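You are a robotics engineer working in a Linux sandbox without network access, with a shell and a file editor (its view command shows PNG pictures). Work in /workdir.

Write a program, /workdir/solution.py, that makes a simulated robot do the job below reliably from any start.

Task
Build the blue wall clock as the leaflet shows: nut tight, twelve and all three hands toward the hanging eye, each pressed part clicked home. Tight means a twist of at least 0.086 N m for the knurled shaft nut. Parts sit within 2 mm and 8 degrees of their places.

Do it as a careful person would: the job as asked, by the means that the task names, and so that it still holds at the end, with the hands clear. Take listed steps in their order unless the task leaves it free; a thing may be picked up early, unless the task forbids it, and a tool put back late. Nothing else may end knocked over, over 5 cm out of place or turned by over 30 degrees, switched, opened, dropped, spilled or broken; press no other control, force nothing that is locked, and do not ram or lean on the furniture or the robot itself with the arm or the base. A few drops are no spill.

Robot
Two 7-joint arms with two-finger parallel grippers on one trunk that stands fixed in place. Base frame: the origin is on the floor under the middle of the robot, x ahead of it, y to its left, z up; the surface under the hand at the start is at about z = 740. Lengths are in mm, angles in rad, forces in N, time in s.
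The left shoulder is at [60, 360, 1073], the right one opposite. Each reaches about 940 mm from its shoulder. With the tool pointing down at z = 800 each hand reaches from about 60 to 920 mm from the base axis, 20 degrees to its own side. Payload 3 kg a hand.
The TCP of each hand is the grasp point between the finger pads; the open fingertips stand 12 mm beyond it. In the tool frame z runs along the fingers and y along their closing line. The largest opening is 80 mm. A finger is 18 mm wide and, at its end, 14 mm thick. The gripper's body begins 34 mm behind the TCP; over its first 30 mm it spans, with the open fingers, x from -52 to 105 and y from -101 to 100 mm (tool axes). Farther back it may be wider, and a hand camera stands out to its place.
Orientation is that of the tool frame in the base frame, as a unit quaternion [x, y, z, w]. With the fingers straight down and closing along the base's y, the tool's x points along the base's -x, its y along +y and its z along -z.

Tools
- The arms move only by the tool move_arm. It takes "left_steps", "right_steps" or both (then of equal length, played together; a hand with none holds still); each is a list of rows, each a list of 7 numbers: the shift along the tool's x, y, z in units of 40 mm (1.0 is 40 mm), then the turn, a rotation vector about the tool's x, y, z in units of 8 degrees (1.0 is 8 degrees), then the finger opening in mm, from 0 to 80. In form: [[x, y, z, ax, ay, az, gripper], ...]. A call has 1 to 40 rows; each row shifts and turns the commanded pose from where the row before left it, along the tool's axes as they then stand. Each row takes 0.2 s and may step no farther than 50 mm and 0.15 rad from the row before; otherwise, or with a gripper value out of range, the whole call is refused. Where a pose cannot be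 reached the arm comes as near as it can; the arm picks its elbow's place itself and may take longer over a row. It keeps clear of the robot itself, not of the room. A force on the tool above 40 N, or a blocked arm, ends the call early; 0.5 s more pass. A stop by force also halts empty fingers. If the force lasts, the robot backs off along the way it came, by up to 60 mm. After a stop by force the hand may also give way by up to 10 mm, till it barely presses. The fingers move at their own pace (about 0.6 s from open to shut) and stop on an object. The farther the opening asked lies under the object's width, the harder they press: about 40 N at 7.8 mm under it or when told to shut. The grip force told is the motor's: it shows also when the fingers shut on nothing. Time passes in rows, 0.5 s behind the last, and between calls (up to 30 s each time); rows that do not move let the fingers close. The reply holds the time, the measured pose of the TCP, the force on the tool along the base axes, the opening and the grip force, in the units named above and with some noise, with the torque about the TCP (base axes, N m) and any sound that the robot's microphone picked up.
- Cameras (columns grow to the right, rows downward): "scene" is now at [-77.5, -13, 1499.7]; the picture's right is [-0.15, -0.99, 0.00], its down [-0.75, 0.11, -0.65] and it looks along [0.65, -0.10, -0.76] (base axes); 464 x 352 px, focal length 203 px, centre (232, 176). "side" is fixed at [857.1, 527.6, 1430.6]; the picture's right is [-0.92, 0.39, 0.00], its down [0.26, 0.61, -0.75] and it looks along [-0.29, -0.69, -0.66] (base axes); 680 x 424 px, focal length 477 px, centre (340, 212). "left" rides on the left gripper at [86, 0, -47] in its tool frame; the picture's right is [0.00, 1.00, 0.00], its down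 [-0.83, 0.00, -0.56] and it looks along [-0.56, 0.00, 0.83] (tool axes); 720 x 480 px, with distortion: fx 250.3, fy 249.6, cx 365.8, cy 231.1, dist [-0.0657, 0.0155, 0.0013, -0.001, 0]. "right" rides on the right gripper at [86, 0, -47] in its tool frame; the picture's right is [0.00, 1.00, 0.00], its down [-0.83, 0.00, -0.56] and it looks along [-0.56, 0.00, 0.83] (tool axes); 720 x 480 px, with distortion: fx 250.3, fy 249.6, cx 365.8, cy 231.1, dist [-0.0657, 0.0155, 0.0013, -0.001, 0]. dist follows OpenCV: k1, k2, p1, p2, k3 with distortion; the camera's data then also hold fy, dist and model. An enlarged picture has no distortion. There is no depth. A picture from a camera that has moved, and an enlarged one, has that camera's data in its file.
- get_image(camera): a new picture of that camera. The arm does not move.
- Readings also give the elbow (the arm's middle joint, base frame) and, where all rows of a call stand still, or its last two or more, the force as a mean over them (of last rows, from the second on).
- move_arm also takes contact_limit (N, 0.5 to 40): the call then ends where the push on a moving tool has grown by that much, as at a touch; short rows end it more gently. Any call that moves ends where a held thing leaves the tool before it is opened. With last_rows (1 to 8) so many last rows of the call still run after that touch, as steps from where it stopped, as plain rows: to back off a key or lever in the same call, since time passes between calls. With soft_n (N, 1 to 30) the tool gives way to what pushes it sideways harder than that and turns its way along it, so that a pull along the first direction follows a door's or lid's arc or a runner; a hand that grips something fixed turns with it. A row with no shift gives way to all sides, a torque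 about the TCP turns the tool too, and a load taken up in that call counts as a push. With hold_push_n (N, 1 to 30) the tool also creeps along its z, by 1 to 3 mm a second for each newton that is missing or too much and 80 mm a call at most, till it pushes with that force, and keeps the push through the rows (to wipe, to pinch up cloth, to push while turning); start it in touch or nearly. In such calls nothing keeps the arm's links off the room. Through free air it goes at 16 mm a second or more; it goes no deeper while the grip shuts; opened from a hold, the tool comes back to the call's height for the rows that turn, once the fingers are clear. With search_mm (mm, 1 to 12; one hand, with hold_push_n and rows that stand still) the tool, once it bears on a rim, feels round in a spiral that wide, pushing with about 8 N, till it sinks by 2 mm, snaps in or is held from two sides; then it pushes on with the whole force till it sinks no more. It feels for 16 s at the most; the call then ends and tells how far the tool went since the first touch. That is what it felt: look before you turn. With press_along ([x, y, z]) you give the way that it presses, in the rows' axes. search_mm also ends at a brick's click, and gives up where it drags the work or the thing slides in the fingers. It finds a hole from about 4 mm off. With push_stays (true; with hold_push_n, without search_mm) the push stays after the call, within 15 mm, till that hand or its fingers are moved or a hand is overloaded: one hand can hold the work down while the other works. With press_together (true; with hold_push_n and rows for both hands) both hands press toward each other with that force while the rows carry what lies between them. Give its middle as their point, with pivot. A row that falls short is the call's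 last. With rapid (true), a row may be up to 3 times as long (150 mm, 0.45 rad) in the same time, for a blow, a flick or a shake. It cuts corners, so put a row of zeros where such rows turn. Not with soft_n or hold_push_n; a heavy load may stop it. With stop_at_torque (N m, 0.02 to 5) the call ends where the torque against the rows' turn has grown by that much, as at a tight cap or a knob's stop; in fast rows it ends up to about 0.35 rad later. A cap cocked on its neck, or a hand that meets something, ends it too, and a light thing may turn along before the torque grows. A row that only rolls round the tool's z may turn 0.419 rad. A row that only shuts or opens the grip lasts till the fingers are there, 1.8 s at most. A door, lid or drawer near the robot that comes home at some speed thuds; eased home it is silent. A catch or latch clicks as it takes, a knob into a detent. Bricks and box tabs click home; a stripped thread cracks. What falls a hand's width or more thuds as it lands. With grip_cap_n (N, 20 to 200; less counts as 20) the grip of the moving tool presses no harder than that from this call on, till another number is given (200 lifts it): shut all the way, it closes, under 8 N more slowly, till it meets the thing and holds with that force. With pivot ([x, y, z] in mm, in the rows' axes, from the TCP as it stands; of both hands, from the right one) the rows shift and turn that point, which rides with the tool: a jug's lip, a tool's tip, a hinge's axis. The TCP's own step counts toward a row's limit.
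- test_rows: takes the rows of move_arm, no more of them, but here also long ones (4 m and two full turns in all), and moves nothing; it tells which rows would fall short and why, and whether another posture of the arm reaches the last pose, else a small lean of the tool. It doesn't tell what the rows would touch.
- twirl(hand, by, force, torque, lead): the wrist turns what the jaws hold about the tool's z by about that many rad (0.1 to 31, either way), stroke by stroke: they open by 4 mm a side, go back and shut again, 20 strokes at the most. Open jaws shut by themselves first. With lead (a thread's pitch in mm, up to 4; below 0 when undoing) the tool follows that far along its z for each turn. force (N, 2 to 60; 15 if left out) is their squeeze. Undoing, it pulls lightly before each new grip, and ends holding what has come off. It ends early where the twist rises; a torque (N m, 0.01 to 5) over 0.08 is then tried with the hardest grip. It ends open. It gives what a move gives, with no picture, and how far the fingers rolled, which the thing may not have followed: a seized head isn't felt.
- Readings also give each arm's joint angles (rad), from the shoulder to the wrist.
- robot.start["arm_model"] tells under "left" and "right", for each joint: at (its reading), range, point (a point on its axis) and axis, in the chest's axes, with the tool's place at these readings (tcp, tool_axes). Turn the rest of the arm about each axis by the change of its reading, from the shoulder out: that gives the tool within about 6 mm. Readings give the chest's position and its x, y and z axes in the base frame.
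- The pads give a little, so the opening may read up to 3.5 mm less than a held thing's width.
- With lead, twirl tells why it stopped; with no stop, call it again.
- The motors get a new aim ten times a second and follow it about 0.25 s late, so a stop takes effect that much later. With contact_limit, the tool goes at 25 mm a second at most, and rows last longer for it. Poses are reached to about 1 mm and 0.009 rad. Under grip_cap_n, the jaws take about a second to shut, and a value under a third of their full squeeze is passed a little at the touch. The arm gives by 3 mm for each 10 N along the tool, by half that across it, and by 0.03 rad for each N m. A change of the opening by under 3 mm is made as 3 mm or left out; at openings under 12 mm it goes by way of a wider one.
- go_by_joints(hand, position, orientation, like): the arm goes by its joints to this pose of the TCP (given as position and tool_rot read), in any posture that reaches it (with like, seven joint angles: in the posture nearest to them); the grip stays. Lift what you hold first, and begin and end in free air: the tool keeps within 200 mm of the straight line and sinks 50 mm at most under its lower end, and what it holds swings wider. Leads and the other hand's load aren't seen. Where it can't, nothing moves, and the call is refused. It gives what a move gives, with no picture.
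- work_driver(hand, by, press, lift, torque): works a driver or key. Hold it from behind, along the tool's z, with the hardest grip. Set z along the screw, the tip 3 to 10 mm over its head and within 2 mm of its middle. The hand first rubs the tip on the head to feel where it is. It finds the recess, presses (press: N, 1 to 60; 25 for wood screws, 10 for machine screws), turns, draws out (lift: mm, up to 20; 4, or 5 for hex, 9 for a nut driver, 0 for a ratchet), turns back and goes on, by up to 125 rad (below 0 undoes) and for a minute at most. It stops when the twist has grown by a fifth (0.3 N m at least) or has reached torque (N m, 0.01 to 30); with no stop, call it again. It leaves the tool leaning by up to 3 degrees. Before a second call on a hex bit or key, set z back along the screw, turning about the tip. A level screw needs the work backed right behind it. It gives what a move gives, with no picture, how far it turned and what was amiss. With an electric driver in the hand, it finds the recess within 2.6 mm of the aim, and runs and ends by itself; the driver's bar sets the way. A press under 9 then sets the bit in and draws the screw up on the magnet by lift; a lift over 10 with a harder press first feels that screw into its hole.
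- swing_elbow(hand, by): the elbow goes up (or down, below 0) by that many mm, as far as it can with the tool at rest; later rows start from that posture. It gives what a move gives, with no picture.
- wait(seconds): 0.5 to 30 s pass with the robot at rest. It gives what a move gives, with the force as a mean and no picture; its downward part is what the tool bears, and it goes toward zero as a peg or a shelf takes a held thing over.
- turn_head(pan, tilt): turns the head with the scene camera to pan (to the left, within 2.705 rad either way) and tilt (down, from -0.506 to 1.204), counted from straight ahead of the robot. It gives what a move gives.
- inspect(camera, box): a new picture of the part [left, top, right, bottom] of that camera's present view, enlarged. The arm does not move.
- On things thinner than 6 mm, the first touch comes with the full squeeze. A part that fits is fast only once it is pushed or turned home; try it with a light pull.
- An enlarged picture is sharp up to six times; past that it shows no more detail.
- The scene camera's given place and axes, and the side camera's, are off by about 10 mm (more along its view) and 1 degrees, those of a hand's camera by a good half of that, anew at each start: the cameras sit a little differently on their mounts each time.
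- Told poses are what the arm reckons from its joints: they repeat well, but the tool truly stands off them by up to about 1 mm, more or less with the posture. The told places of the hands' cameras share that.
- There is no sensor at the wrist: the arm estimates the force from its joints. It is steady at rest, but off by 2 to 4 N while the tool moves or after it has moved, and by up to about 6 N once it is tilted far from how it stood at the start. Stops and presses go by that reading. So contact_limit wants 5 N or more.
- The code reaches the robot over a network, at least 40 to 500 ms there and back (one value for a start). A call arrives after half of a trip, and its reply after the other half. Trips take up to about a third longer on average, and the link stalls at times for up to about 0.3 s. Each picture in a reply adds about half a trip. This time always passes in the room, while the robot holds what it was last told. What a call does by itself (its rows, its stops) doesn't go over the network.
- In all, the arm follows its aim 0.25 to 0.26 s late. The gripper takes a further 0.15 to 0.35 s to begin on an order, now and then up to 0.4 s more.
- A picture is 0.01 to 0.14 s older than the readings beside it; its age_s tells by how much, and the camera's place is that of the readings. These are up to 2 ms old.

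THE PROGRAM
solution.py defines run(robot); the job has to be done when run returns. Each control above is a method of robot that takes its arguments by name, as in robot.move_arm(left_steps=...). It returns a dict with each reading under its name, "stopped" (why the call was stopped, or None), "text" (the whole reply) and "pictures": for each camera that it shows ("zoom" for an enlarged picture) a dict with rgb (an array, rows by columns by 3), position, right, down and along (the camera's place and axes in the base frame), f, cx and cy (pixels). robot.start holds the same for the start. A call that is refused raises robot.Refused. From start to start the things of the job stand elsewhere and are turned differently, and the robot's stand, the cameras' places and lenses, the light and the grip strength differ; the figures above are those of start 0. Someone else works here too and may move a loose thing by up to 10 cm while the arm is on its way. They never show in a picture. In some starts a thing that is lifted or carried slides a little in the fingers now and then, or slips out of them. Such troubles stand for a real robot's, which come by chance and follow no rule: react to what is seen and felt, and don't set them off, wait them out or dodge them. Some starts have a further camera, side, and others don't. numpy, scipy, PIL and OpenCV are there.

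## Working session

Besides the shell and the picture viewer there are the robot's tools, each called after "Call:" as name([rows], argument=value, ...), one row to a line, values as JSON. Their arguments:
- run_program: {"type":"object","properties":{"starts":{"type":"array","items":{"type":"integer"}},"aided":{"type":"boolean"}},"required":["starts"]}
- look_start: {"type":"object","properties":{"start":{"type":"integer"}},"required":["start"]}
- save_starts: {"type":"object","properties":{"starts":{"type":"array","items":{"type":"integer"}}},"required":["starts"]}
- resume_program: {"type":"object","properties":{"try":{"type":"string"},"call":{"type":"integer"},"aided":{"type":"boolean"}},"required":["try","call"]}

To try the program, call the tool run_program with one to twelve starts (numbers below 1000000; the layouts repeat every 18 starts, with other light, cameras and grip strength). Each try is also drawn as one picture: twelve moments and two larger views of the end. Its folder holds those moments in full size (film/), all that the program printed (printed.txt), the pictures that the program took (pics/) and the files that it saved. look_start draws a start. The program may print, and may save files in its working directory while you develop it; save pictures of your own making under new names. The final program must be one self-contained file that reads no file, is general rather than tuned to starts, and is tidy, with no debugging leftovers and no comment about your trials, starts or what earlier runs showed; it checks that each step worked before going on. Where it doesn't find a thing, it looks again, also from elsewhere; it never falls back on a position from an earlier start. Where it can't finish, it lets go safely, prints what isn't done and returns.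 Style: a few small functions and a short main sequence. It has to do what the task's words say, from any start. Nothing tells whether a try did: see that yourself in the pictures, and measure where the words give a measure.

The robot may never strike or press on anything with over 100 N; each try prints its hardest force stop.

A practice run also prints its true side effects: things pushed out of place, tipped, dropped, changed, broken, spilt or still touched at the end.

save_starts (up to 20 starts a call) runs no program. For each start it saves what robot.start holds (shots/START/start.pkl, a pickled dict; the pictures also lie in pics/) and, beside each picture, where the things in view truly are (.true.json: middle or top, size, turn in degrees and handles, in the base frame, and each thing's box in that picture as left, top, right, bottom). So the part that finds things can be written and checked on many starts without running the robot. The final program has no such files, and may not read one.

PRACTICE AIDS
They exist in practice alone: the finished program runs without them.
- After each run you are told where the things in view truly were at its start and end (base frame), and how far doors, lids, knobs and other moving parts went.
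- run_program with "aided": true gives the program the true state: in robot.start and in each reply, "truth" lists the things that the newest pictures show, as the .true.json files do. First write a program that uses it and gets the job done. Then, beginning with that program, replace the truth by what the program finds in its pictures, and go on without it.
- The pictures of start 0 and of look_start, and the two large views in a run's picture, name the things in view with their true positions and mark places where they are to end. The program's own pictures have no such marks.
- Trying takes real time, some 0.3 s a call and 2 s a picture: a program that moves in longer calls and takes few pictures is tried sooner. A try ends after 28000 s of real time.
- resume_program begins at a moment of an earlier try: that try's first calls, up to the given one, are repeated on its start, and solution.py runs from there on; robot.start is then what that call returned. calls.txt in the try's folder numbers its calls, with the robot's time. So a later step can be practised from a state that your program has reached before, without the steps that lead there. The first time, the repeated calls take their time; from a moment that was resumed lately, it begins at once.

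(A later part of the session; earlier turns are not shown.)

```bash
cd /workdir; cat y9.py; cat lg.sh at.sh f.sh; ls runs | tail -30; for r in runs/025_* runs/026_*; do echo $r $(grep -o "sounds.*" $r/log.txt | sed 's/sounds //; s/ hand//; s/stud at /s/; s/washer//' | tr -d "' " | tr '\n' ' '); done
```

```text
import random
TRUE = {'stud':'hour stud','short':'short clock hand','long':'long clock hand','sweep':'sweep hand', 'nut': 'knurled shaft nut', 'brass': 'brass shaft washer', 'rubber': 'rubber shaft washer', 'battery': 'clock battery', 'bezel': 'glazed clock bezel'}
DROP = [None]
_play = Arm.play
def play(self, rows, **options):
    if DROP[0] is not None and self.grasp is not None and sys._getframe(3).f_code.co_name == 'travel' and (sys._getframe(4).f_code.co_name == 'bring_over' or DROP[0] < .9):
        k = min(len(rows) - 1, int(len(rows) * DROP[0])); DROP[0] = None; say('INJECT drop at row', k, 'of', len(rows))
        rows = [[*map(float, row), self.opening if i < k else min(80., self.width + 8)] for i, row in enumerate(rows[:k + 3])]
        self.read(self.robot.move_arm(**{f'{self.side}_steps': rows}, **options)); self.opening = rows[-1][-1]
        raise Missing('injected')
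    return _play(self, rows, **options)
Arm.play = play

def main(robot):
    rnd = random.Random(int(robot.start['pictures']['scene']['rgb'].sum())); early = rnd.random() < .3; inner = build_in; count = [0]
    def injected(bench, part):
        k = bench.parts.index(part); p = (.6 if early else .08) if k < 7 else (.25 if early else .4 if k < 11 else .7)
        how = min(.99, rnd.uniform(.25, 1.05)) if rnd.random() < p and count[0] < 4 else None
        if how and part.name == 'brass washer': how = None
        try:
            if how is not None: say('TRIAL', part.name, how); count[0] += 1
            DROP[0] = how
            inner(bench, part)
        except (Stuck, Trouble) as e:
            if how is None or k < 7: raise
            print('GAVE UP', part.name, e); bench.arm.release(); part.inside = True; bench.built.append(part)
    globals()['build_in'] = injected
    sih, ttt, wd = see_in_hand, turn_to_twelve, withdraw
    def sih2(arm, part):
        if part.tight and sys._getframe(1).f_code.co_name == 'pick' and part.grips.index(arm.hold) < 2 and rnd.random() < .4:
            e = rnd.choice((-11, -6, 5, 9)); say('FAKE yaw', e); arm.grasp = arm.grasp @ pose(yaw=e)
        sih(arm, part)
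    def ttt2(bench, part):
        ttt(bench, part)
        if rnd.random() < .3:
            e = rnd.choice((-14, -7, 7, 12)); say('TWIST', e); bench.arm.move(bench.arm.tool @ pose(yaw=e))
    def wd2(bench):
        b = bench.bezel
        if b in bench.built and b.home:
            try:
                for x in (-48, 48):
                    b.push = ((x, 0, 13), 0); b.sounds = []; push_home(bench, b); say('SIDE', x, b.sounds)
            except Exception as e: say('SIDE failed', e)
        wd(bench)
    globals().update(see_in_hand=sih2, turn_to_twelve=ttt2, withdraw=wd2)
    _run(robot)
#!/bin/bash
# lg.sh RUN FROMCALL TOCALL
awk -v a=$2 -v b=${3:-99999} '{ if (match($0,/#[0-9]+/)) n=substr($0,RSTART+1,RLENGTH-1)+0; if (n>=a && n<=b) print }' runs/${1/_/_start}/log.txt | sed -E 's/ Mz [-0-9.]*//; '"${Q:+#}"'s/ Q[-0-9.,]*//
 s/stopped in row ([0-9]+) \((left|right) hand\): the force on the tool changed by as much as was asked; the commanded pose is now the measured one/TOUCH/; s/; the commanded pose is now the measured one//; s/ moved \[/ d[/; s/ [0-9.]+s$//; s/ +\| *$//; s/([0-9]\.[0-9])0 /\1 /g; s/ t[0-9.]+ / /; s/ -?0\.[0-4] -?0\.[0-4]\]/]/g' | cut -c1-${W:-200}
#!/bin/bash
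# at.sh RUN PATTERN FROM TO [nth]: log around a pattern's call number
n=$(awk -v p="$2" -v k=${5:-1} '{ if (match($0,/#[0-9]+/)) n=substr($0,RSTART+1,RLENGTH-1)+0; if (index($0,p) && ++c==k) {print n; exit} }' runs/${1/_/_start}/log.txt)
./lg.sh $1 $((n+$3)) $((n+$4)) | sed -E 's/ free \[.*//; s/stopped in row ([0-9]+) \((left|right) hand\): the force on the tool changed.*/TOUCH/; s/ clock \[.*//'
#!/bin/bash
# f.sh RUN PATTERN FROM TO [nth]: like at.sh without the plain moves
W=${W:-170} ./at.sh "$@" | grep -v "^  #.*w[0-9.]*/[0-9]* g[0-9]* F [-0-9. ]*\(seconds=0.[56]\)\?$" | grep -v "^   off after settle\|^==== #[0-9]* \(height_in\|fasten\)" | sed -E "s/np.float64//g; s/ grip_ca=[0-9.]*//; s/ hand=(left|right) positio.*/ UNWIND/; s/'hour stud', //g; s/\.0([,\)\]])/\1/g"
024_start210
024_start211
024_start212
024_start213
024_start214
024_start215
025_start300
025_start301
025_start302
025_start303
025_start304
025_start305
025_start306
025_start307
025_start308
025_start309
025_start310
025_start311
026_start402
026_start403
026_start404
026_start405
026_start406
026_start407
026_start408
026_start409
026_start410
026_start411
026_start412
026_start413
runs/025_start300 movement[snap] battery[snap] rubber[] dial[] brass[] nut[] s12[snap,pop] s3[snap] s6[snap] s9[snap] short[snap] long[snap] sweep[snap] bezel[snap]
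runs/025_start301 movement[snap] battery[snap] rubber[] dial[] brass[] nut[] s12[snap] s3[snap] s6[snap] s9[snap] short[snap] long[snap] sweep[snap] bezel[snap]
runs/025_start302 movement[snap] battery[snap] rubber[] dial[] brass[] nut[] s12[snap] s3[snap] s6[snap,pop] s9[snap] short[snap] long[snap] sweep[snap] bezel[snap,snap]
runs/025_start303 movement[snap] battery[snap] rubber[] dial[] brass[] nut[] s12[snap,pop] s3[snap] s6[snap] s9[snap] short[snap] long[snap] sweep[snap] bezel[snap]
runs/025_start304 movement[snap] battery[snap] rubber[] dial[] brass[] nut[] s12[snap] s3[snap] s6[snap,pop] s9[snap] short[snap] long[snap] sweep[snap,snap] bezel[snap]
runs/025_start305 movement[snap] battery[snap] rubber[] dial[] brass[] nut[] s12[snap] s3[snap,pop] s6[snap] s9[snap] short[snap] long[snap] sweep[snap] bezel[snap]
runs/025_start306 movement[snap] battery[snap] rubber[] dial[] brass[] nut[] s12[snap] s3[snap] s6[snap] s9[snap,pop] short[snap] long[snap] sweep[snap] bezel[snap]
runs/025_start307 movement[snap] battery[snap] rubber[] dial[] brass[] nut[] s12[snap] s3[snap] s6[snap] s9[snap] short[snap] long[snap] sweep[snap] bezel[snap]
runs/025_start308 movement[snap] battery[snap] rubber[] dial[] brass[] nut[] s12[snap,pop] s3[snap] s6[snap] s9[snap] short[snap] long[snap] sweep[snap] bezel[snap,snap]
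runs/025_start309 movement[snap] battery[snap] rubber[] dial[] brass[] nut[] s12[snap] s3[snap,pop] s6[snap] s9[snap] short[snap] long[snap] sweep[snap] bezel[snap,snap]
runs/025_start310 movement[snap] battery[snap] rubber[] dial[] brass[] nut[] s12[snap] s3[snap,pop] s6[snap] s9[snap] short[snap,snap] long[snap] sweep[snap] bezel[snap]
runs/025_start311 movement[snap] battery[snap] rubber[] dial[] brass[] nut[] s12[snap] s3[snap] s6[snap] s9[snap] short[snap] long[snap] sweep[snap] bezel[snap]
runs/026_start402 movement[snap] battery[snap] rubber[] dial[] brass[] nut[] s12[snap] s3[snap] s6[snap] s9[snap]
runs/026_start403 movement[snap] battery[snap] rubber[] dial[] brass[] nut[] s12[snap] s3[snap] s6[snap] s9[snap] short[snap,pop,snap] long[snap] sweep[snap] bezel[snap]
runs/026_start404 movement[snap] battery[snap] rubber[] dial[] brass[]
runs/026_start405
runs/026_start406 movement[snap] battery[snap] rubber[] dial[] brass[] nut[]
runs/026_start407 movement[snap] battery[snap] rubber[] dial[] brass[] nut[] s12[snap] s3[snap] s6[snap] s9[snap] short[snap] long[snap]
runs/026_start408 movement[snap] battery[snap] rubber[] dial[] brass[] nut[] s12[snap,pop,snap] s3[snap] s6[snap,pop] s9[snap] short[snap] long[snap] sweep[snap] bezel[snap,snap]
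runs/026_start409 movement[snap] battery[snap] rubber[] dial[] brass[] nut[] s12[snap] s3[snap] s6[snap] s9[snap] long[snap,pop,snap] sweep[snap] bezel[snap]
runs/026_start410 movement[snap] battery[snap] rubber[] dial[] brass[] nut[] s12[snap] s3[snap,pop] s6[snap] s9[snap] short[snap] long[snap] sweep[snap] bezel[snap,snap]
runs/026_start411 movement[snap] battery[snap] rubber[] dial[] brass[] nut[] s12[snap,pop] s3[snap] s6[snap] s9[snap] short[snap] sweep[snap] bezel[snap,snap]
runs/026_start412 movement[snap] battery[snap] rubber[] dial[] brass[] nut[] s12[snap,pop] s3[snap] s6[snap] s9[snap] short[snap] long[snap] sweep[snap] bezel[snap,snap]
runs/026_start413 movement[snap]
```

```bash
cd /workdir; for r in 300 303 305 306 302; do echo "=== $r"; grep -n "heard" runs/025_start$r/log.txt | sed -E 's/ Q[-0-9.,]*//; s/ Mz [-0-9.]*//' | cut -c1-210; done
```

```text
=== 300
119:  #112 t96.5 l [593.90 96.80 774.30 | 13.6 -0.5 -0.4] w12.5/13 g0 F -2.1 -0.5 25.6  | heard: snap
176:  #154 t152.1 l [574.50 93.40 774.40 | 13.4 -0.5 -0.5] w0.0/0 g32 F 1.4 0.8 10.8  | heard: snap
494:  #414 t475.3 l [638.70 107.60 783.30 | 12.1 -0.3 -0.3] w0.0/0 g32 F -2.3 0.4 14.0  | heard: snap, pop
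577:  #474 t532.8 l [602.80 51.30 783.00 | -78.2 -0.4 0.4] w0.0/0 g36 F -0.1 2.2 14.1  | heard: snap
634:  #516 t573.6 l [546.90 88.00 783.20 | 11.9 -0.5 -0.3] w0.0/0 g33 F -1.1 0.4 11.3  | heard: snap
706:  #570 t623.8 l [596.50 148.60 783.10 | -82.5 -0.5 0.3] w0.0/0 g33 F -0.7 2.7 8.2  | heard: snap
742:  #597 t651.9 l [602.90 102.00 786.80 | 6.8 0.2 0.0] w10.4/0 g47 F -1.5 1.3 3.0 hold_pu=8 search_=3 | the left tool went since the first touch: [-0.2, 0.3, -0.8] | heard: snap | stopped in row 5 (left hand)
782:  #625 t693.8 l [604.90 100.80 789.90 | 10.0 -0.6 -0.2] w9.1/0 g47 F 0.6 5.0 14.6  | heard: snap
824:  #656 t745.5 r [605.30 101.90 793.80 | 12.6 -0.7 0.2] w7.3/0 g47 F -2.5 -1.4 15.9  | heard: snap
886:  #702 t794.4 r [605.80 102.10 801.50 | 12.0 -0.6 0.2] w60.3/60 g0 F -3.5 -1.2 25.5  | heard: snap
=== 303
122:  #115 t117.2 l [625.20 -45.00 774.30 | 2.1 -0.5 -0.4] w12.7/13 g1 F -1.4 0.6 26.6  | heard: snap
175:  #153 t168.5 l [604.80 -45.80 774.20 | 2.3 -0.5 -0.4] w0.0/0 g35 F 0.4 -1.4 5.9  | heard: snap
507:  #423 t546.8 l [674.00 -44.70 783.30 | 1.6 -0.3 0.1] w0.0/0 g32 F -1.0 1.0 13.7  | heard: snap, pop
596:  #489 t621.1 l [627.50 -92.50 783.20 | -89.0 -0.7 0.3] w0.0/0 g32 F 1.0 -0.7 8.2  | heard: snap
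651:  #529 t666.3 l [579.70 -47.00 783.20 | 1.4 -0.5 -0.6] w0.0/0 g31 F -3.4 1.6 15.3  | heard: snap
710:  #573 t714.9 l [626.00 1.00 783.20 | -89.0 -0.1 0.6] w0.0/0 g31 F 0.1 1.3 5.3  | heard: snap
752:  #605 t769.9 r [624.30 -46.90 788.00 | 1.6 -0.7 0.4] w10.4/0 g45 F -1.0 -0.1 17.2  | heard: snap
792:  #634 t817.5 r [618.30 -46.30 791.60 | 2.8 -0.2 -1.3] w9.0/0 g45 F 0.1 -2.3 11.6  | heard: snap
828:  #660 t863.3 r [616.50 -43.30 794.70 | 2.6 -0.6 -0.1] w7.4/0 g44 F 1.5 -1.4 -0.1 hold_pu=8 search_=3 | the right tool went since the first touch: [-3.6, 2.9, -0.9] | heard: snap | stopped in row 5 (right h
891:  #706 t920.9 r [617.80 -42.60 802.80 | 3.6 -0.7 -0.0] w59.6/60 g0 F -2.0 -1.6 22.0  | heard: snap
=== 305
117:  #110 t141.7 l [726.70 108.70 774.00 | 1.1 -0.3 -0.0] w12.8/13 g0 F -3.6 1.1 21.1  | heard: snap
172:  #150 t208.5 l [706.40 108.30 773.20 | 1.4 -0.5 -0.1] w0.0/0 g22 F 0.6 0.1 7.5  | heard: snap
514:  #430 t639.7 l [776.20 109.60 783.40 | 1.4 -0.1 0.2] w0.0/0 g23 F -3.3 1.4 11.1  | heard: snap
575:  #475 t714.4 l [731.30 60.90 782.90 | -92.3 -0.2 0.0] w0.0/0 g23 F -1.8 -0.8 13.2  | heard: snap, pop
667:  #544 t800.4 l [686.20 109.40 783.00 | -1.9 -0.3 -0.1] w0.0/0 g23 F -3.1 1.2 13.9  | heard: snap
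727:  #589 t859.1 l [735.40 154.70 782.90 | -92.3 0.0 0.3] w0.0/0 g23 F -1.7 2.3 15.7  | heard: snap
791:  #640 t931.7 l [732.80 106.90 786.60 | -2.3 -0.4 -0.3] w10.8/0 g29 F -1.8 -0.3 2.8 hold_pu=8 search_=3 | the left tool went since the first touch: [-0.4, -0.1, -0.6] | heard: snap | stopped in row 5 (left 
862:  #694 t1022.3 l [735.00 109.20 789.60 | -2.1 -0.3 -0.1] w9.2/0 g29 F -4.5 -2.8 13.9  | heard: snap
907:  #728 t1080.8 l [733.30 108.70 791.50 | 2.9 -0.7 -0.1] w7.5/0 g29 F -0.9 -0.5 21.7  | heard: snap
1305:  #1066 t1626.6 l [730.00 110.50 800.90 | 1.4 -0.5 -0.1] w60.5/60 g0 F -1.2 0.0 20.9  | heard: snap
=== 306
118:  #110 t162.9 r [739.80 -16.30 774.10 | -14.0 -0.3 0.2] w12.6/13 g1 F -1.6 -0.8 25.2  | heard: snap
173:  #150 t221.0 r [719.60 -11.70 774.30 | -13.9 -0.5 0.3] w0.0/0 g36 F 2.4 0.7 7.8  | heard: snap
528:  #440 t697.0 r [747.40 -47.80 783.60 | -13.6 -0.3 0.0] w0.0/0 g37 F -0.5 0.1 7.5  | heard: snap
584:  #481 t752.4 r [691.30 -81.30 783.30 | 76.7 -0.2 -0.1] w0.0/0 g32 F -0.9 0.1 8.2  | heard: snap
642:  #524 t808.1 r [657.30 -25.30 783.40 | -13.2 -0.3 0.2] w0.0/0 g36 F -2.3 -1.4 15.4  | heard: snap
700:  #567 t865.7 r [713.10 9.50 782.80 | 76.6 -0.3 -0.2] w0.0/0 g34 F -0.6 0.6 12.3  | heard: snap, pop
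766:  #616 t932.5 r [701.20 -36.40 787.00 | -12.6 -0.1 0.0] w10.5/0 g47 F -0.1 -1.6 2.4 hold_pu=8 search_=3 | the right tool went since the first touch: [-1.0, 0.1, -0.9] | heard: snap | stopped in row 5 (right
804:  #643 t968.5 r [701.70 -36.20 790.30 | -13.1 0.1 -0.0] w9.0/0 g47 F -0.2 0.3 0.9 hold_pu=8 search_=3 | the right tool went since the first touch: [0.4, -0.2, -0.8] | heard: snap | stopped in row 5 (right h
845:  #672 t1022.0 r [701.60 -35.50 793.30 | -14.9 -0.5 0.5] w7.5/0 g47 F 0.3 -2.1 14.4  | heard: snap
906:  #717 t1090.2 r [702.10 -35.50 801.80 | -14.1 -0.4 0.3] w60.3/60 g1 F -3.6 -1.8 21.9  | heard: snap
=== 302
115:  #108 t125.6 l [712.80 144.00 774.30 | 10.4 -0.7 -0.3] w12.8/13 g0 F -0.8 0.2 24.7  | heard: snap
173:  #151 t181.9 l [690.50 139.80 773.40 | 10.4 -0.2 -0.1] w0.0/0 g26 F -2.4 -1.2 8.7  | heard: snap
492:  #411 t579.4 l [764.50 152.00 783.40 | 9.9 -0.2 -0.0] w0.0/0 g23 F -1.4 -0.1 5.7  | heard: snap
542:  #446 t623.0 l [726.70 98.20 783.50 | -79.4 -0.1 0.2] w0.0/0 g22 F -0.2 1.6 10.3  | heard: snap
606:  #494 t694.2 l [670.40 134.40 782.90 | 12.1 -0.6 -0.4] w0.0/0 g25 F -3.2 -0.2 15.6  | heard: snap, pop
702:  #567 t776.5 l [706.10 189.60 782.80 | -77.2 -0.2 0.5] w0.0/0 g22 F -2.3 1.2 14.8  | heard: snap
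740:  #596 t813.8 l [715.40 144.10 787.20 | 11.8 -0.3 -0.1] w10.5/0 g33 F -1.3 0.8 0.6 hold_pu=8 search_=3 | the left tool went since the first touch: [-0.6, 0.2, -0.8] | heard: snap | stopped in row 5 (left ha
779:  #624 t846.8 l [715.90 144.60 790.20 | 11.3 0.1 0.2] w9.0/0 g33 F -0.9 0.4 1.5 hold_pu=8 search_=3 | the left tool went since the first touch: [-0.4, -0.1, -0.7] | heard: snap | stopped in row 5 (left hand
819:  #652 t895.0 l [720.00 144.40 793.20 | 14.3 -0.1 -0.1] w7.6/0 g33 F -4.1 1.2 9.6  | heard: snap
879:  #696 t951.6 l [719.50 143.80 800.90 | 13.9 -0.5 0.1] w60.0/60 g0 F -2.6 1.1 23.0  | heard: snap, snap
```

```bash
cd /workdir; ./at.sh 025_300 "pop" -6 12; echo; ./at.sh 025_303 "pop" -6 12
```

```text
  #408 l [638.0 108.0 807.9 | 12.1] w0.0/0 g32 F -0.9 0.7 0.6
  #409 l [638.6 107.9 799.4 | 12.1] w0.0/0 g31 F -1.2 -0.6 1.9
  #410 l [638.4 107.9 796.2 | 12.1] w0.0/0 g32 F -1.5 0.8 2.3
  #411 l [638.5 107.7 784.8 | 12.1] w0.0/0 g33 F -0.5 1.3 2.3 contact=6 | TOUCH
   tips after lower [0.03 -4.29 4.29 | 90.1]
  #412 l [638.6 107.7 784.7 | 12.1] w0.0/0 g32 F -1.1 0.1 4.9
  #413 l [638.6 107.7 784.4 | 12.1] w0.0/0 g32 F -1.4 0.9 10.2
  #414 l [638.7 107.6 783.3 | 12.1] w0.0/0 g32 F -2.3 0.4 14.0  | heard: snap, pop
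   tips after press [0.18 -4.05 2.79 | 90.1]
  #415 l [638.7 107.6 783.3 | 12.1] w0.0/0 g32 F -1.9 0.2 13.3
  #416 l [637.9 108.1 783.4 | 12.1] w0.0/0 g32 F 1.2 -0.7 4.4
  #417 l [637.7 108.0 783.6 | 12.2] w0.0/0 g32 F 1.1 -0.4 3.6
  #418 l [636.9 108.2 818.1 | 12.1] w0.0/0 g32 F -1.0 0.5 0.0
!! stud at 12: it has not clicked
==== #418 recover stud at 12
  #419 l [637.1 108.1 818.2 | 12.1] w0.0/0 g32 F -0.9 0.6 0.2 seconds=0.6
  #420 l [637.1 108.0 818.2 | 12.1] w0.0/0 g32 F -0.9 0.6 0.1
  #421 l [637.1 108.0 818.2 | 11.6] w6.0/6 g0 F -0.3 -1.0 -0.2
  #422 l [637.4 108.5 852.2 | 11.7] w6.0/6 g0 F -0.2 0.6 -0.3
==== #422 fasten stud at 12
==== #422 height_in_seat stud at 12
see#423 see_clock dial [592.55 98.35 766.84 | -77.6] q0.94 d[-0.38 -0.13 1.18 | 0.5]
see#424 height_in_seat stud at 12 [641.68 109.16 771.0 | -77.6] q0.91 d[-0.0 -0.74 -0.34 | -0.0]
   check z 1.31
==== #424 push_home stud at 12
  #425 l [634.6 108.1 881.2 | 12.5] w0.0/0 g37 F -1.4 0.4 0.2
see#426 see_clock dial [592.4 98.05 766.71 | -77.6] q0.93 d[0.26 -0.21 -0.13 | -0.0]

  #417 l [673.2 -44.4 807.8 | 1.6] w0.0/0 g32 F 0.2 -0.5 1.2
  #418 l [673.2 -44.5 799.9 | 1.6] w0.0/0 g32 F -0.1 0.1 1.7
  #419 l [673.2 -44.5 796.8 | 1.6] w0.0/0 g32 F 0.1 0.0 1.0
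  #420 l [673.8 -45.0 784.5 | 1.6] w0.0/0 g32 F 0.3 -0.1 4.1 contact=6
   tips after lower [0.55 -3.88 3.72 | 90.4]
  #421 l [673.8 -44.9 784.3 | 1.6] w0.0/0 g32 F 0.5 -0.5 8.5
  #422 l [673.8 -45.0 784.2 | 1.6] w0.0/0 g32 F -0.6 0.3 11.7
  #423 l [674.0 -44.7 783.3 | 1.6] w0.0/0 g32 F -1.0 1.0 13.7  | heard: snap, pop
   tips after press [0.28 -3.6 2.52 | 90.4]
  #424 l [674.0 -44.8 783.2 | 1.6] w0.0/0 g32 F -0.7 0.7 13.1
  #425 l [674.1 -44.7 783.4 | 1.6] w0.0/0 g32 F 1.8 -1.1 6.7
  #426 l [674.0 -44.5 783.4 | 1.6] w0.0/0 g32 F 2.6 -1.5 5.2
  #427 l [673.7 -44.5 783.7 | 1.6] w0.0/0 g32 F 3.2 -0.5 3.0
  #428 l [673.1 -44.1 818.2 | 1.6] w0.0/0 g32 F 0.2 -1.2 -0.1
!! stud at 12: it has not clicked
==== #428 recover stud at 12
  #429 l [673.1 -44.2 818.0 | 1.6] w0.0/0 g32 F 0.2 -1.1 -0.3 seconds=0.6
  #430 l [673.1 -44.2 818.1 | 1.6] w0.0/0 g32 F 0.2 -1.1 -0.2
  #431 l [673.1 -44.2 818.1 | 1.6] w6.0/6 g0 F 0.3 -1.1 -0.2
  #432 l [673.2 -43.8 852.0 | 1.6] w6.0/6 g0 F -0.1 -0.5 -1.7
==== #432 fasten stud at 12
==== #432 height_in_seat stud at 12
see#433 see_clock dial [625.82 -45.19 766.45 | -88.6] q0.94 d[-0.22 -0.8 0.52 | 0.2]
see#434 height_in_seat stud at 12 [676.23 -43.99 770.55 | -88.6] q0.91 d[0.02 -0.62 -0.4 | 0.0]
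   check z 1.25
==== #434 push_home stud at 12
  #435 l [669.2 -44.0 880.0 | 1.6] w0.0/0 g34 F 0.3 -0.8 -0.3
```

```bash
cd /workdir; for r in 300 303 306 301; do echo "=== $r"; grep -E "heard|see_clock dial|push_home|force on the tool (was|exc|over)|stopped in row [0-9]+ \((left|right) hand\): (the force on the tool [^c]|[^t])" runs/025_start$r/log.txt | awk '{ if (match($0,/#[0-9]+/)) n=substr($0,RSTART+1,RLENGTH-1)+0; if (n>=380) print }' | sed -E 's/ Q[-0-9.,]*//; s/ Mz [-0-9.]*//; s/see#([0-9]+) see_clock dial \[[-0-9.]+ [-0-9.]+ ([0-9.]+) .*/z\2/; s/==== (#[0-9]+) push_home ([a-z 0-9]*) clock.*/\n\1 PUSH \2/; s/^  (#[0-9]+) .* F [-0-9.]+ [-0-9.]+ ([-0-9.]+).*heard: ([a-z, ]*).*/<\1 F\2 \3>/; s/^  (#[0-9]+) .* F [-0-9.]+ [-0-9.]+ ([-0-9.]+).*stopped.*/<\1 F\2 STOP>/' | tr '\n' ' ' | sed 's/ #/\n#/g'; echo; done
```

```text
=== 300
z765.96 z765.71 z765.80 z765.71 
#405 PUSH stud at 12 z765.66 <#414 F14.0 snap, pop> z766.84 
#424 PUSH stud at 12 z766.71 <#438 F3.8 STOP> z766.77 z767.01 z767.22 z766.91 
#465 PUSH stud at 3 z767.10 <#474 F14.1 snap> z767.17 z766.91 z767.43 z767.54 z767.00 
#508 PUSH stud at 6 z767.08 <#516 F11.3 snap> z767.45 z766.89 z767.12 z767.59 z767.14 z767.21 z767.04 z767.02 
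#563 PUSH stud at 9 z766.95 <#570 F8.2 snap> z767.18 z767.20 z766.96 z767.19 <#597 F3.0 snap > z767.25 z767.27 z766.96 z767.28 z767.48 <#625 F14.6 snap> z766.92 z766.77 z767.08 z766.71 <#656 F15.9 snap> z766.88 z766.87 z767.06 z766.62 
#689 PUSH bezel z766.59 <#702 F25.5 snap> z765.45 
=== 303
z765.97 z765.94 z765.91 z765.58 z765.64 z766.02 
#414 PUSH stud at 12 z765.93 <#423 F13.7 snap, pop> z766.45 
#434 PUSH stud at 12 z767.00 z766.73 z766.87 z767.27 z767.05 
#481 PUSH stud at 3 z767.07 <#489 F8.2 snap> z766.72 z766.87 z767.35 z766.80 z766.76 
#520 PUSH stud at 6 z767.06 <#529 F15.3 snap> z766.68 z766.81 z767.11 z767.13 z767.25 z767.06 
#566 PUSH stud at 9 z766.91 <#573 F5.3 snap> z766.88 z766.74 z767.84 z767.66 z767.83 <#605 F17.2 snap> z767.66 z767.63 z768.05 z768.00 <#634 F11.6 snap> z767.99 z767.35 z767.74 <#660 F-0.1 snap > z768.00 z767.48 z767.39 z767.47 z767.37 
#694 PUSH bezel z767.39 <#706 F22.0 snap> z766.51 
=== 306
z765.78 z765.67 z765.93 z765.67 z765.55 z765.74 z764.91 
#432 PUSH stud at 12 z766.15 <#440 F7.5 snap> z765.95 z765.69 z765.78 z765.57 z765.31 
#473 PUSH stud at 3 z765.67 <#481 F8.2 snap> z765.58 z765.53 z765.61 z765.72 z765.86 z765.80 
#515 PUSH stud at 6 z765.80 <#524 F15.4 snap> z765.54 z765.65 z765.88 z765.71 z765.55 
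#558 PUSH stud at 9 z766.48 <#567 F12.3 snap, pop> z767.04 
#577 PUSH stud at 9 z767.40 z766.75 z767.00 z767.02 <#616 F2.4 snap > z767.28 z767.06 z766.77 z766.96 <#643 F0.9 snap > z767.15 z766.91 z766.79 z766.98 z766.88 <#672 F14.4 snap> z767.45 z766.54 z767.25 z766.47 
#705 PUSH bezel z766.50 <#717 F21.9 snap> z765.55 
=== 301
z765.72 z765.65 z765.69 z765.74 z765.55 z765.43 
#420 PUSH stud at 12 z765.61 <#430 F13.0 snap> z765.81 z765.79 z765.85 z765.49 
#460 PUSH stud at 3 z765.99 <#468 F8.4 snap> z765.53 z765.45 z765.45 z765.53 z765.53 
#503 PUSH stud at 6 z765.55 <#509 F-0.1 snap > z765.26 z765.69 z765.86 z764.79 z764.95 z765.35 
#544 PUSH stud at 9 z765.62 <#554 F11.7 snap> z764.69 z765.74 z765.59 z765.59 <#582 F1.9 snap > z765.70 z765.48 z765.81 z765.62 <#607 F-1.5 snap > z765.83 z765.11 z765.57 z765.56 <#633 F0.5 snap > z765.80 z765.52 z766.38 z766.65 z766.02 
#666 PUSH bezel z765.42 <#681 F26.4 snap> z765.55 
```

```bash
cd /workdir; for r in 402 403 407 408 409 410 411 412; do echo "=== $r"; grep -E "FAKE|TWIST|set_right|!! (short|long|sweep)|heard: .*pop|height_in_seat (short|long|sweep).*q|build_in (short|long|sweep|bezel)" runs/026_start$r/log.txt | sed -E 's/ Q[-0-9.,]*//; s/ Mz [-0-9.]*//; s/ moved \[[-0-9.]+ [-0-9.]+ / d[/; s/ [0-9.]+s$//; s/height_in_seat/his/; s/clock \[[-0-9.]+ [-0-9.]+ [-0-9.]+/clock[/' | cut -c1-130 | head -24; done
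```

```text
=== 402
==== #826 build_in short hand clock[ | -69.2 0.0 0.0]
TWIST -14
see#857 his short hand [707.37 57.71 775.47 | -54.0 0.0 0.0] q0.56 d[-1.51 | 13.9 -0.0 0.0]
==== #857 set_right short hand clock[ | -67.9 0.0 0.0]
see#879 his short hand [706.37 57.75 776.45 | -64.6 -0.0 0.0] q0.79 d[0.32 | 14.1 -0.0 -0.0]
!! short hand: it does not point to twelve
see#885 his short hand [706.83 58.09 776.80 | -64.8 -0.0 0.0] q0.79 d[-0.07 | 13.9 -0.0 0.0]
==== #885 set_right short hand clock[ | -78.7 0.0 0.0]
see#906 his short hand [707.38 57.88 775.13 | -75.0 -0.0 0.0] q0.79 d[-1.45 | 14.0 0.0 0.0]
!! short hand: it does not point to twelve
see#912 his short hand [707.33 57.85 774.71 | -75.1 -0.0 0.0] q0.79 d[-1.51 | 14.0 -0.0 0.0]
==== #912 set_right short hand clock[ | -89.1 0.0 0.0]
see#936 his short hand [706.68 58.05 776.96 | -85.8 -0.0 0.0] q0.87 d[0.25 | 14.1 -0.0 -0.0]
!! short hand: it does not point to twelve
see#952 his short hand [706.64 58.82 775.89 | -86.2 -0.0 0.0] q0.87 d[-0.65 | 13.8 -0.0 0.0]
==== #952 set_right short hand clock[ | -100.0 0.0 0.0]
see#973 his short hand [706.83 57.85 776.72 | -97.3 -0.0 0.0] q0.85 d[0.45 | 14.1 -0.0 -0.0]
!! short hand: it does not point to twelve
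see#979 his short hand [707.27 57.84 776.62 | -97.4 -0.0 0.0] q0.82 d[-0.24 | 14.0 -0.0 0.0]
==== #979 set_right short hand clock[ | -111.4 -0.0 0.0]
see#1002 his short hand [705.95 57.82 776.49 | -110.1 -0.0 0.0] q0.85 d[0.16 | 14.2 0.0 0.0]
!! short hand: it does not point to twelve
see#1008 his short hand [706.04 57.67 777.26 | -110.2 -0.0 0.0] q0.87 d[0.59 | 14.1 -0.0 -0.0]
==== #1008 set_right short hand clock[ | -124.3 -0.0 0.0]
=== 403
==== #578 build_in short hand clock[ | -103.9 -0.0 -0.0]
FAKE yaw -6
  #605 t977.5 l [579.80 45.20 784.70 | -13.0 -0.8 0.1] w10.6/0 g31 F 2.2 -1.2 9.1  | heard: pop
see#611 his short hand [575.76 45.42 778.48 | -103.6 -0.0 -0.0] q0.48 d[1.80 | 0.1 -0.0 0.0]
see#624 his short hand [577.56 44.78 774.43 | -103.6 -0.0 -0.0] q0.63 d[-1.66 | 0.1 -0.0 0.0]
==== #624 build_in long hand clock[ | -103.7 -0.0 -0.0]
FAKE yaw -6
see#653 his long hand [575.73 45.37 777.16 | -104.0 -0.0 -0.0] q0.80 d[-1.78 | -0.3 0.0 0.0]
==== #653 build_in sweep hand clock[ | -103.7 -0.0 -0.0]
see#679 his sweep hand [575.37 45.62 782.25 | -103.6 -0.0 -0.0] q0.94 d[-1.57 | 0.1 -0.0 0.0]
==== #679 build_in bezel clock[ | -103.7 -0.0 -0.0]
  #737 t1167.3 r [587.50 93.20 800.00 | -14.0 -0.2 0.5] w0.0/0 g24 F 2.1 1.0 11.0  | heard: pop
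=== 407
==== #547 build_in short hand clock[ | -87.5 -0.0 0.0]
FAKE yaw -6
TWIST -14
see#583 his short hand [709.65 72.73 771.62 | -76.8 -0.0 0.0] q0.79 d[-4.70 | 0.0 -0.0 -0.0]
==== #583 build_in long hand clock[ | -76.8 -0.0 0.0]
FAKE yaw 5
see#615 his long hand [710.23 75.40 779.03 | -76.4 -0.0 0.0] q0.95 d[-0.82 | 0.4 0.0 0.0]
==== #615 build_in sweep hand clock[ | -76.7 -0.0 0.0]
FAKE yaw 9
see#670 his sweep hand [698.94 50.27 782.45 | -82.4 -0.0 -0.0] q0.30 d[-1.25 | -6.9 0.0 -0.0]
see#673 his sweep hand [698.91 50.42 784.10 | -82.0 -0.0 -0.0] q0.34 d[0.50 | -6.6 0.0 -0.0]
!! sweep hand: it is not seen in its seat
=== 408
  #417 t567.7 l [640.90 106.50 782.80 | 13.0 -0.6 -0.6] w0.0/0 g28 F -2.7 0.7 10.5  | heard: snap, pop
  #498 t664.3 l [548.80 85.80 782.80 | 13.2 -0.5 -0.1] w0.0/0 g27 F -3.0 0.9 9.9  | heard: snap, pop
==== #666 build_in short hand clock[ | -76.7 0.0 -0.0]
!! short hand: it has left the fingers
!! short hand: injected
FAKE yaw -11
!! short hand: it has left the fingers
FAKE yaw 9
see#828 his short hand [596.96 97.38 774.70 | -77.5 0.0 -0.0] q0.53 d[-2.42 | -0.5 0.0 0.0]
==== #828 build_in long hand clock[ | -76.9 0.0 -0.0]
FAKE yaw -6
!! long hand: injected
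see#879 his long hand [593.78 95.50 779.20 | -78.1 0.0 -0.0] q0.81 d[-1.50 | -2.5 -0.0 -0.0]
==== #879 build_in sweep hand clock[ | -75.6 0.0 -0.0]
!! sweep hand: injected
TWIST -14
see#965 his sweep hand [594.00 95.98 782.99 | -75.2 0.0 -0.0] q0.91 d[-1.26 | -0.0 -0.0 -0.0]
==== #965 build_in bezel clock[ | -75.2 0.0 -0.0]
  #1017 t1476.2 l [582.80 143.90 800.20 | 14.2 -0.3 0.2] w0.0/0 g27 F -0.8 3.7 13.6  | heard: pop
=== 409
==== #569 build_in short hand clock[ | -96.2 -0.0 0.0]
!! short hand: injected
see#589 his short hand [736.37 117.43 773.67 | -103.3 -0.0 0.0] q0.24 d[-2.51 | -7.0 -0.0 -0.0]
see#592 his short hand [737.12 118.91 777.94 | -93.0 -0.0 0.0] q0.21 d[1.64 | 3.2 -0.0 -0.0]
!! short hand: it is not seen in its seat
!! short hand: the fingers do not get down beside it
!! short hand: the fingers do not get down beside it
TWIST 7
see#760 his short hand [737.75 117.44 775.87 | -102.7 -0.0 0.0] q0.35 d[-0.59 | -6.6 0.0 0.0]
==== #760 set_right short hand clock[ | -96.1 -0.0 0.0]
see#774 his short hand [736.20 118.11 777.42 | -98.9 -0.0 0.0] q0.42 d[0.94 | -6.2 0.0 0.0]
!! short hand: it does not point to twelve
see#780 his short hand [735.91 117.80 779.40 | -99.0 -0.0 0.0] q0.47 d[2.56 | -6.5 0.0 0.0]
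==== #780 set_right short hand clock[ | -92.6 -0.0 0.0]
see#794 his short hand [736.48 119.10 777.56 | -94.6 -0.0 0.0] q0.27 d[0.97 | -7.1 -0.0 -0.0]
see#797 his short hand [738.97 118.50 771.88 | -94.0 -0.0 0.0] q0.68 d[-4.55 | -6.5 0.0 0.0]
!! short hand: it does not point to twelve
see#816 his short hand [736.91 117.53 775.55 | -93.8 -0.0 0.0] q0.55 d[-1.69 | -6.3 -0.0 -0.0]
==== #816 set_right short hand clock[ | -87.5 -0.0 0.0]
see#832 his short hand [738.25 117.91 775.26 | -93.5 -0.0 0.0] q0.32 d[-1.16 | -7.0 -0.0 -0.0]
see#835 his short hand [738.76 117.65 771.81 | -92.8 -0.0 0.0] q0.69 d[-4.05 | -6.4 0.0 0.0]
!! short hand: it does not point to twelve
see#841 his short hand [739.52 117.28 771.21 | -92.7 -0.0 0.0] q0.81 d[-5.18 | -6.4 0.0 0.0]
==== #841 set_right short hand clock[ | -86.3 -0.0 0.0]
=== 410
  #538 t681.7 l [719.40 99.10 782.90 | -79.6 -0.4 0.3] w0.0/0 g26 F -0.3 0.8 12.2  | heard: snap, pop
==== #1080 build_in short hand clock[ | -79.3 0.0 0.0]
FAKE yaw -6
!! short hand: injected
see#1149 his short hand [716.11 148.05 776.21 | -80.0 0.0 0.0] q0.74 d[-1.37 | -0.5 -0.0 0.0]
==== #1149 build_in long hand clock[ | -79.5 0.0 0.0]
TWIST 12
see#1175 his long hand [715.72 148.14 779.83 | -83.1 0.0 0.0] q0.88 d[-1.03 | -0.2 -0.0 -0.0]
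==== #1175 build_in sweep hand clock[ | -82.9 0.0 0.0]
TWIST -7
see#1202 his sweep hand [713.78 146.06 783.22 | -82.2 0.0 0.0] q0.92 d[-1.71 | -0.9 -0.0 0.0]
==== #1202 build_in bezel clock[ | -81.3 0.0 0.0]
  #1256 t1637.7 l [707.80 194.70 800.30 | 8.1 -0.2 -0.0] w0.0/0 g29 F -2.7 1.8 14.6  | heard: pop
=== 411
  #428 t526.0 l [669.80 -42.80 782.90 | 3.6 -0.5 -0.1] w0.0/0 g27 F -0.7 0.2 11.9  | heard: snap, pop
==== #696 build_in short hand clock[ | -86.8 0.0 -0.0]
FAKE yaw 5
!! short hand: injected
see#716 his short hand [623.41 -46.33 775.65 | -94.3 0.0 -0.0] q0.23 d[-1.94 | -7.5 0.0 0.0]
see#719 his short hand [622.49 -47.63 781.90 | -80.2 0.0 -0.0] q0.23 d[4.42 | 6.6 0.0 0.0]
!! short hand: it is not seen in its seat
see#790 his short hand [624.65 -46.27 775.06 | -86.8 0.0 -0.0] q0.48 d[-2.29 | 0.2 -0.0 0.0]
==== #790 build_in long hand clock[ | -87.0 0.0 -0.0]
FAKE yaw 9
!! long hand: injected
TWIST -14
see#845 his long hand [622.45 -45.38 779.79 | -71.6 0.0 -0.0] q0.86 d[-0.92 | 13.9 -0.0 -0.0]
==== #845 set_right long hand clock[ | -85.4 0.0 -0.0]
see#859 his long hand [623.21 -45.20 779.19 | -76.5 0.0 -0.0] q0.86 d[-1.61 | 13.8 -0.0 -0.0]
!! long hand: it does not point to twelve
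see#865 his long hand [623.55 -45.30 779.36 | -76.5 0.0 -0.0] q0.91 d[-1.40 | 13.7 -0.0 -0.0]
==== #865 set_right long hand clock[ | -90.2 0.0 -0.0]
see#880 his long hand [622.50 -44.89 779.05 | -80.1 0.0 -0.0] q0.90 d[-1.69 | 13.7 -0.0 0.0]
!! long hand: it does not point to twelve
see#948 his long hand [623.13 -46.15 778.46 | -80.0 0.0 -0.0] q0.86 d[-1.99 | 13.6 -0.0 0.0]
==== #948 set_right long hand clock[ | -93.5 0.0 -0.0]
see#964 his long hand [623.07 -45.01 778.70 | -90.2 0.0 -0.0] q0.85 d[-1.40 | 7.1 -0.0 -0.0]
!! long hand: it does not point to twelve
=== 412
  #404 t483.8 l [526.80 167.00 782.90 | 4.2 0.1 0.0] w0.0/0 g34 F -4.2 -0.1 15.2  | heard: snap, pop
==== #551 build_in short hand clock[ | 94.5 0.0 -0.0]
FAKE yaw -6
!! short hand: injected
see#652 his short hand [574.74 170.15 774.80 | 94.6 0.0 -0.0] q0.55 d[-2.85 | 0.3 -0.0 -0.0]
==== #652 build_in long hand clock[ | 94.3 0.0 -0.0]
see#681 his long hand [575.38 171.53 780.30 | 94.5 0.0 -0.0] q0.86 d[-0.84 | -0.1 0.0 -0.0]
==== #681 build_in sweep hand clock[ | 94.6 0.0 -0.0]
!! sweep hand: injected
FAKE yaw -6
TWIST 7
see#747 his sweep hand [575.45 171.64 784.30 | 93.8 0.0 0.0] q0.94 d[-1.00 | -0.4 -0.0 -0.0]
==== #747 build_in bezel clock[ | 94.1 0.0 0.0]
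  #802 t961.8 r [579.10 124.10 800.80 | 4.8 -0.1 0.2] w0.0/0 g36 F -2.1 -2.3 16.3  | heard: pop
```

```bash
cd /workdir; ./at.sh 025_307 "build_in sweep" 8 36; echo; ./at.sh 026_403 "heard: pop" -8 8
```

```text
  #582 r [437.5 -248.7 772.1 | -3.6] w24.0/24 g0 F 1.1 0.2 3.7 contact=8
  #583 r [437.5 -248.7 771.7 | -3.6] w7.5/0 g42 F 0.8 0.5 3.1 grip_ca=200.0
  #584 r [437.6 -248.7 771.7 | -3.6] w7.5/0 g42 F 1.0 0.5 3.0
   grabbed [436.92 -249.23 761.53 | -93.6] cost 50 right
hand#585 sweep hand [-0.69 -0.55 -10.17 | -90.0] q0.02 was [-0.69 -0.55 -10.17 | -90.0]
  #586 r [437.5 -248.9 780.2 | -3.6] w7.5/0 g42 F 2.1 0.7 1.9
==== #586 insert sweep hand
  #587 r [626.2 9.4 805.3 | 7.1] w7.5/0 g42 F 2.3 0.6 1.6
see#588 see_clock dial [626.62 8.75 765.78 | -82.9] q0.64 d[-0.04 0.54 -0.09 | 0.0]
hand#589 sweep hand [-0.69 -0.55 -10.17 | -90.0] q0.09 was [-0.69 -0.55 -10.17 | -90.0]
  #590 r [627.4 9.0 798.2 | 7.6] w7.5/0 g42 F 3.0 0.6 2.4
  #591 r [627.2 9.1 798.1 | 7.5] w7.5/0 g42 F 2.8 0.6 2.4
   off after settle [0.23 0.39 5.22 | 0.3]
  #592 r [626.7 8.4 792.7 | 7.5] w7.5/0 g42 F 2.2 0.1 3.0 hold_pu=8 search_=3 | the right tool went since the first touch: [-0.6, -0.4, -1.3] | heard: snap | stopped in row 5 (right hand): it sank and
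   off after stay [0.86 -0.2 -0.18 | 0.3]
see#593 see_clock dial [626.29 8.12 765.93 | -82.9] q0.63 d[0.53 0.06 -0.08 | 0.0]
  #594 r [626.7 8.4 792.7 | 7.5] w7.5/0 g42 F 2.3 0.0 2.6
   off after press [0.33 -0.26 -0.1 | 0.3]
  #595 r [626.7 8.4 792.7 | 7.5] w7.5/0 g42 F 2.3 -0.1 2.4
  #596 r [626.8 8.4 792.7 | 7.2] w13.5/14 g0 F 2.4 0.7 2.6
  #597 r [626.3 8.6 827.8 | 7.2] w13.5/14 g0 F 0.9 -0.7 1.3
==== #597 fasten sweep hand
==== #597 height_in_seat sweep hand
see#598 see_clock dial [625.84 8.12 765.9 | -82.9] q0.76 d[-0.05 -0.44 -0.03 | -0.0]
see#599 height_in_seat sweep hand [625.03 8.21 782.85 | -78.6] q0.94 d[-0.19 -0.8 -0.95 | 4.2]
   check z 0.25
   sounds sweep hand ['snap']
==== #599 build_in bezel
==== #599 grab bezel
  #600 r [670.8 -260.1 869.1 | -59.5] w20.6/20 g0 F 0.2 0.1 1.6
see#601 sight_up bezel [648.65 -226.63 740.02 | 120.2] q0.94 d[1.81 0.96 1.02 | 0.0]
  #602 r [609.1 -158.0 778.8 | -59.9] w20.6/20 g0 F -2.0 0.9 2.4
see#603 sight_up bezel [648.69 -226.39 741.62 | 119.9] q0.51 d[0.19 -0.16 1.54 | -0.3]
  #604 r [609.5 -159.2 769.6 | -59.9] w20.6/20 g0 F -1.1 -0.5 2.5
  #605 r [609.4 -159.4 756.2 | -59.9] w20.6/20 g0 F -0.1 -0.5 2.1 contact=8
  #606 r [609.5 -159.5 756.4 | -59.9] w7.5/0 g42 F -0.4 -0.9 2.4 grip_ca=200.0
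  #607 r [609.5 -159.4 756.4 | -59.9] w7.5/0 g42 F 0.5 -0.6 2.1
   grabbed [648.75 -226.75 741.38 | 120.2] cost 60 right
hand#608 bezel [77.94 -0.15 -15.41 | 179.5] q0.79 was [77.91 0.2 -15.23 | -179.9]
  #609 r [609.3 -159.3 765.5 | -59.9] w7.5/0 g42 F 0.7 0.8 0.0
==== #609 insert bezel
  #610 r [620.0 50.7 879.2 | 97.9] w7.5/0 g42 F 1.0 0.8 -1.0

  #597 l [580.3 45.2 784.9 | -14.8] w10.6/0 g31 F -1.2 -0.2 7.4 hold_pu=8 search_=3 | the left tool went since the first touch: [0.4, -0.5, -3.4]
   off after stay [0.5 0.51 -0.74 | -0.8 -0.5 -0.1]
see#598 see_clock dial [579.17 45.55 766.21 | -103.7] q0.67 d[0.34 0.2 -0.1 | 0.1]
  #599 l [580.3 45.2 784.8 | -13.0 -0.6 -0.0] w10.6/0 g31 F -1.6 -0.8 8.0
  #600 l [580.3 45.2 784.8 | -13.0 -0.6 -0.0] w10.6/0 g31 F -2.4 -0.6 12.0
  #601 l [580.3 45.2 784.7 | -13.0 -0.7 -0.0] w10.6/0 g31 F -2.1 -0.1 18.1
  #602 l [580.3 45.2 784.6 | -13.0 -0.7 -0.0] w10.6/0 g31 F -3.5 0.5 22.9
  #603 l [580.3 45.2 784.6 | -13.0 -0.9 -0.0] w10.6/0 g32 F -2.3 0.6 26.6  | heard: snap
   off after press [0.14 0.41 -0.95 | 0.9 -0.2 0.5]
  #604 l [580.3 45.2 784.6 | -12.9 -0.9 -0.0] w10.6/0 g31 F -2.1 0.6 26.4
  #605 l [579.8 45.2 784.7 | -13.0 -0.8 0.1] w10.6/0 g31 F 2.2 -1.2 9.1  | heard: pop
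  #606 l [578.5 45.4 784.8 | -13.0 -0.6 -0.0] w10.6/0 g31 F -0.2 -2.1 4.9
  #607 l [578.0 45.5 785.0 | -13.0 -0.5 0.1] w10.6/0 g31 F 1.2 -2.1 1.4
  #608 l [577.2 44.7 785.2 | -13.0 -0.5 0.1] w16.6/17 g0 F -0.3 -1.8 1.1
  #609 l [577.5 45.1 819.9 | -13.1 -0.6 0.1] w16.6/17 g0 F -2.0 -0.9 0.3
==== #609 fasten short hand
==== #609 height_in_seat short hand
see#610 see_clock dial [576.68 45.09 766.28 | -103.7] q0.72 d[1.04 -2.31 0.06 | -0.0]
see#611 height_in_seat short hand [575.76 45.42 778.48 | -103.6] q0.48 d[-0.1 -0.97 1.8 | 0.1]
   check z 3.00
==== #611 push_home short hand
  #612 l [618.5 34.3 880.2 | -13.6] w7.1/8 g0 F -1.9 -1.4 1.5
see#613 see_clock dial [576.21 45.35 766.55 | -103.7] q0.79 d[-0.14 -0.52 0.28 | -0.0]
```

```bash
cd /workdir; W=150 ./f.sh 026_404 "INJECT drop" -4 75 | cut -c1-160
```

```text
  #254 l [426.8 292.8 770.0 | -14.9] w28.1/28 g0 F 1.8 -0.5 1.2 contact=8
  #255 l [426.8 293.0 770.1 | -14.9] w16.8/0 g45 F 1.1 -1.3 1.1
   grabbed [426.23 292.77 760.3 | 165.0] cost 50 left
hand#257 nut [-0.53 0.02 -9.82 | 179.9 2.7 -0.2] q0.83 was [-0.52 -0.33 -9.8 | 179.9]
==== #258 insert nut
INJECT drop at row 7 of 11
!! nut: injected
==== #259 recover nut
   truth [('knurled shaft nut', [559.0, 204.0, 743.0], -114.0, 180)]
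see#264 see_clock dial [679.5 127.38 766.66 | 147.9] q0.95 d[0.14 0.39 0.62 | -0.0]
see#265 height_in_seat nut [678.51 128.35 765.17 | 147.9] q0.5 d[1.35 -0.3 -5.44 | -0.0]
see#267 see_clock dial [679.85 127.59 765.79 | 147.9] q0.99 d[-0.19 -0.37 -0.88 | 0.0]
see#268 height_in_seat nut [678.54 128.45 768.69 | 147.9] q0.67 d[1.57 -0.03 -1.05 | 0.0]
   check z 2.10
==== #268 screw_down nut
  #273 l [679.5 127.1 781.1 | 79.1] w5.9/0 g45 F -0.5 0.0 1.5
  #274 l [679.6 127.0 781.1 | 79.1] w5.9/0 g45 F -4.0 1.7 11.2 hold_pu=10
!! nut: the fingers did not close on it
==== #274 recover nut
see#281 see_clock dial [681.19 128.12 765.79 | 148.1] q0.99 d[-0.85 -1.16 -0.0 | 0.2]
likely#283 nut r130 [(0.59, 563, 200), (0.3, 808, 258), (0.26, 645, 151), (0.23, 660, 92), (0.22, 719, 105), (0.18, 706, 165)]
see#284 seek nut [564.15 200.57 755.96 | 0.0 0.9 1.8] q0.83 d[0.61 0.12 -4.04 | 0.0 0.9 1.8]
   truth [('knurled shaft nut', [559.0, 204.0, 743.0], -114.0, 180)]
see#286 see_clock dial [681.25 127.72 765.5 | 148.2] q0.99 d[-0.26 0.32 -0.28 | 0.0]
==== #286 grab nut
see#288 sight_up nut [559.78 202.52 746.48 | -13.7 -12.0 -16.8] q0.75 d[-4.51 0.5 -9.6 | 1.6 -13.2 -18.3]
see#290 sight_up nut [555.18 204.92 744.56 | -28.0 86.6 -10.9] q0.73 d[-5.33 1.42 -0.44 | -60.9 -71.9 58.9]
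  #293 l [561.2 203.3 752.6 | -17.0] w28.1/28 g0 F 0.3 0.9 7.0 contact=8
  #297 l [561.2 203.2 753.6 | -17.1] w16.4/0 g44 F 2.0 0.8 2.7
   grabbed [560.93 203.37 739.69 | -17.3] cost 106 left
hand#299 nut [-0.41 -0.03 -14.16 | -0.2 0.5 0.2] q0.47 was [-0.4 0.12 -13.91 | -0.2]
==== #300 insert nut
see#302 see_clock dial [680.16 127.75 766.52 | 148.1] q0.88 d[0.95 0.55 1.02 | -0.0]
hand#303 nut [-0.42 -0.04 -14.17 | -0.2 0.5 0.2] q0.47 was [-0.41 -0.03 -14.16 | -0.2 0.5 0.2]
  #305 l [681.6 127.1 779.9 | -16.6] w16.4/0 g44 F 0.6 1.1 5.1 contact=6
   off after lower [-0.54 0.36 -1.1 | -164.9]
see#310 see_clock dial [680.13 127.94 766.23 | 148.2] q0.91 d[0.8 0.23 0.2 | 0.0]
see#311 height_in_seat nut [680.21 127.81 767.37 | 148.2] q0.5 d[-0.13 0.06 -2.8 | -0.0]
see#313 see_clock dial [681.17 127.81 765.82 | 148.2] q0.99 d[-0.94 -0.44 -0.41 | 0.0]
see#314 height_in_seat nut [680.28 127.92 769.42 | 148.2] q1.0 d[0.81 0.38 -0.34 | -0.0]
   check z 2.81
==== #314 screw_down nut
  #318 l [680.8 128.5 781.2 | 79.4] w16.4/0 g45 F 0.3 -1.9 1.0
  #319 l [680.9 128.3 781.0 | 79.4] w16.4/0 g45 F -3.5 -0.6 9.0 hold_pu=10
  #320 l [681.0 127.5 781.2 | 4.2] w16.4/0 g45 F -3.8 0.5 8.4 hold_pu=10
see#321 see_clock dial [680.74 127.57 766.38 | 147.5] q0.91 d[-0.05 0.48 0.57 | 34.3]
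  #322 l [681.1 127.3 781.2 | -70.3] w16.4/0 g45 F -1.0 0.0 9.5 hold_pu=10
see#323 see_clock dial [681.0 127.62 766.4 | 147.0] q0.76 d[-0.05 -0.25 0.01 | 34.5]
  #324 l [680.7 127.4 781.2 | -145.4] w16.4/0 g45 F -3.9 0.4 10.6 hold_pu=10
see#325 see_clock dial [680.74 127.3 766.33 | 147.1] q0.84 d[-0.2 0.36 -0.07 | 35.1]
  #326 l [680.8 127.5 781.2 | 139.5] w16.4/0 g45 F 0.0 -0.2 9.4 hold_pu=10
see#327 see_clock dial [680.85 127.39 766.47 | 147.1] q0.89 d[0.04 -0.13 0.15 | 35.0]
```

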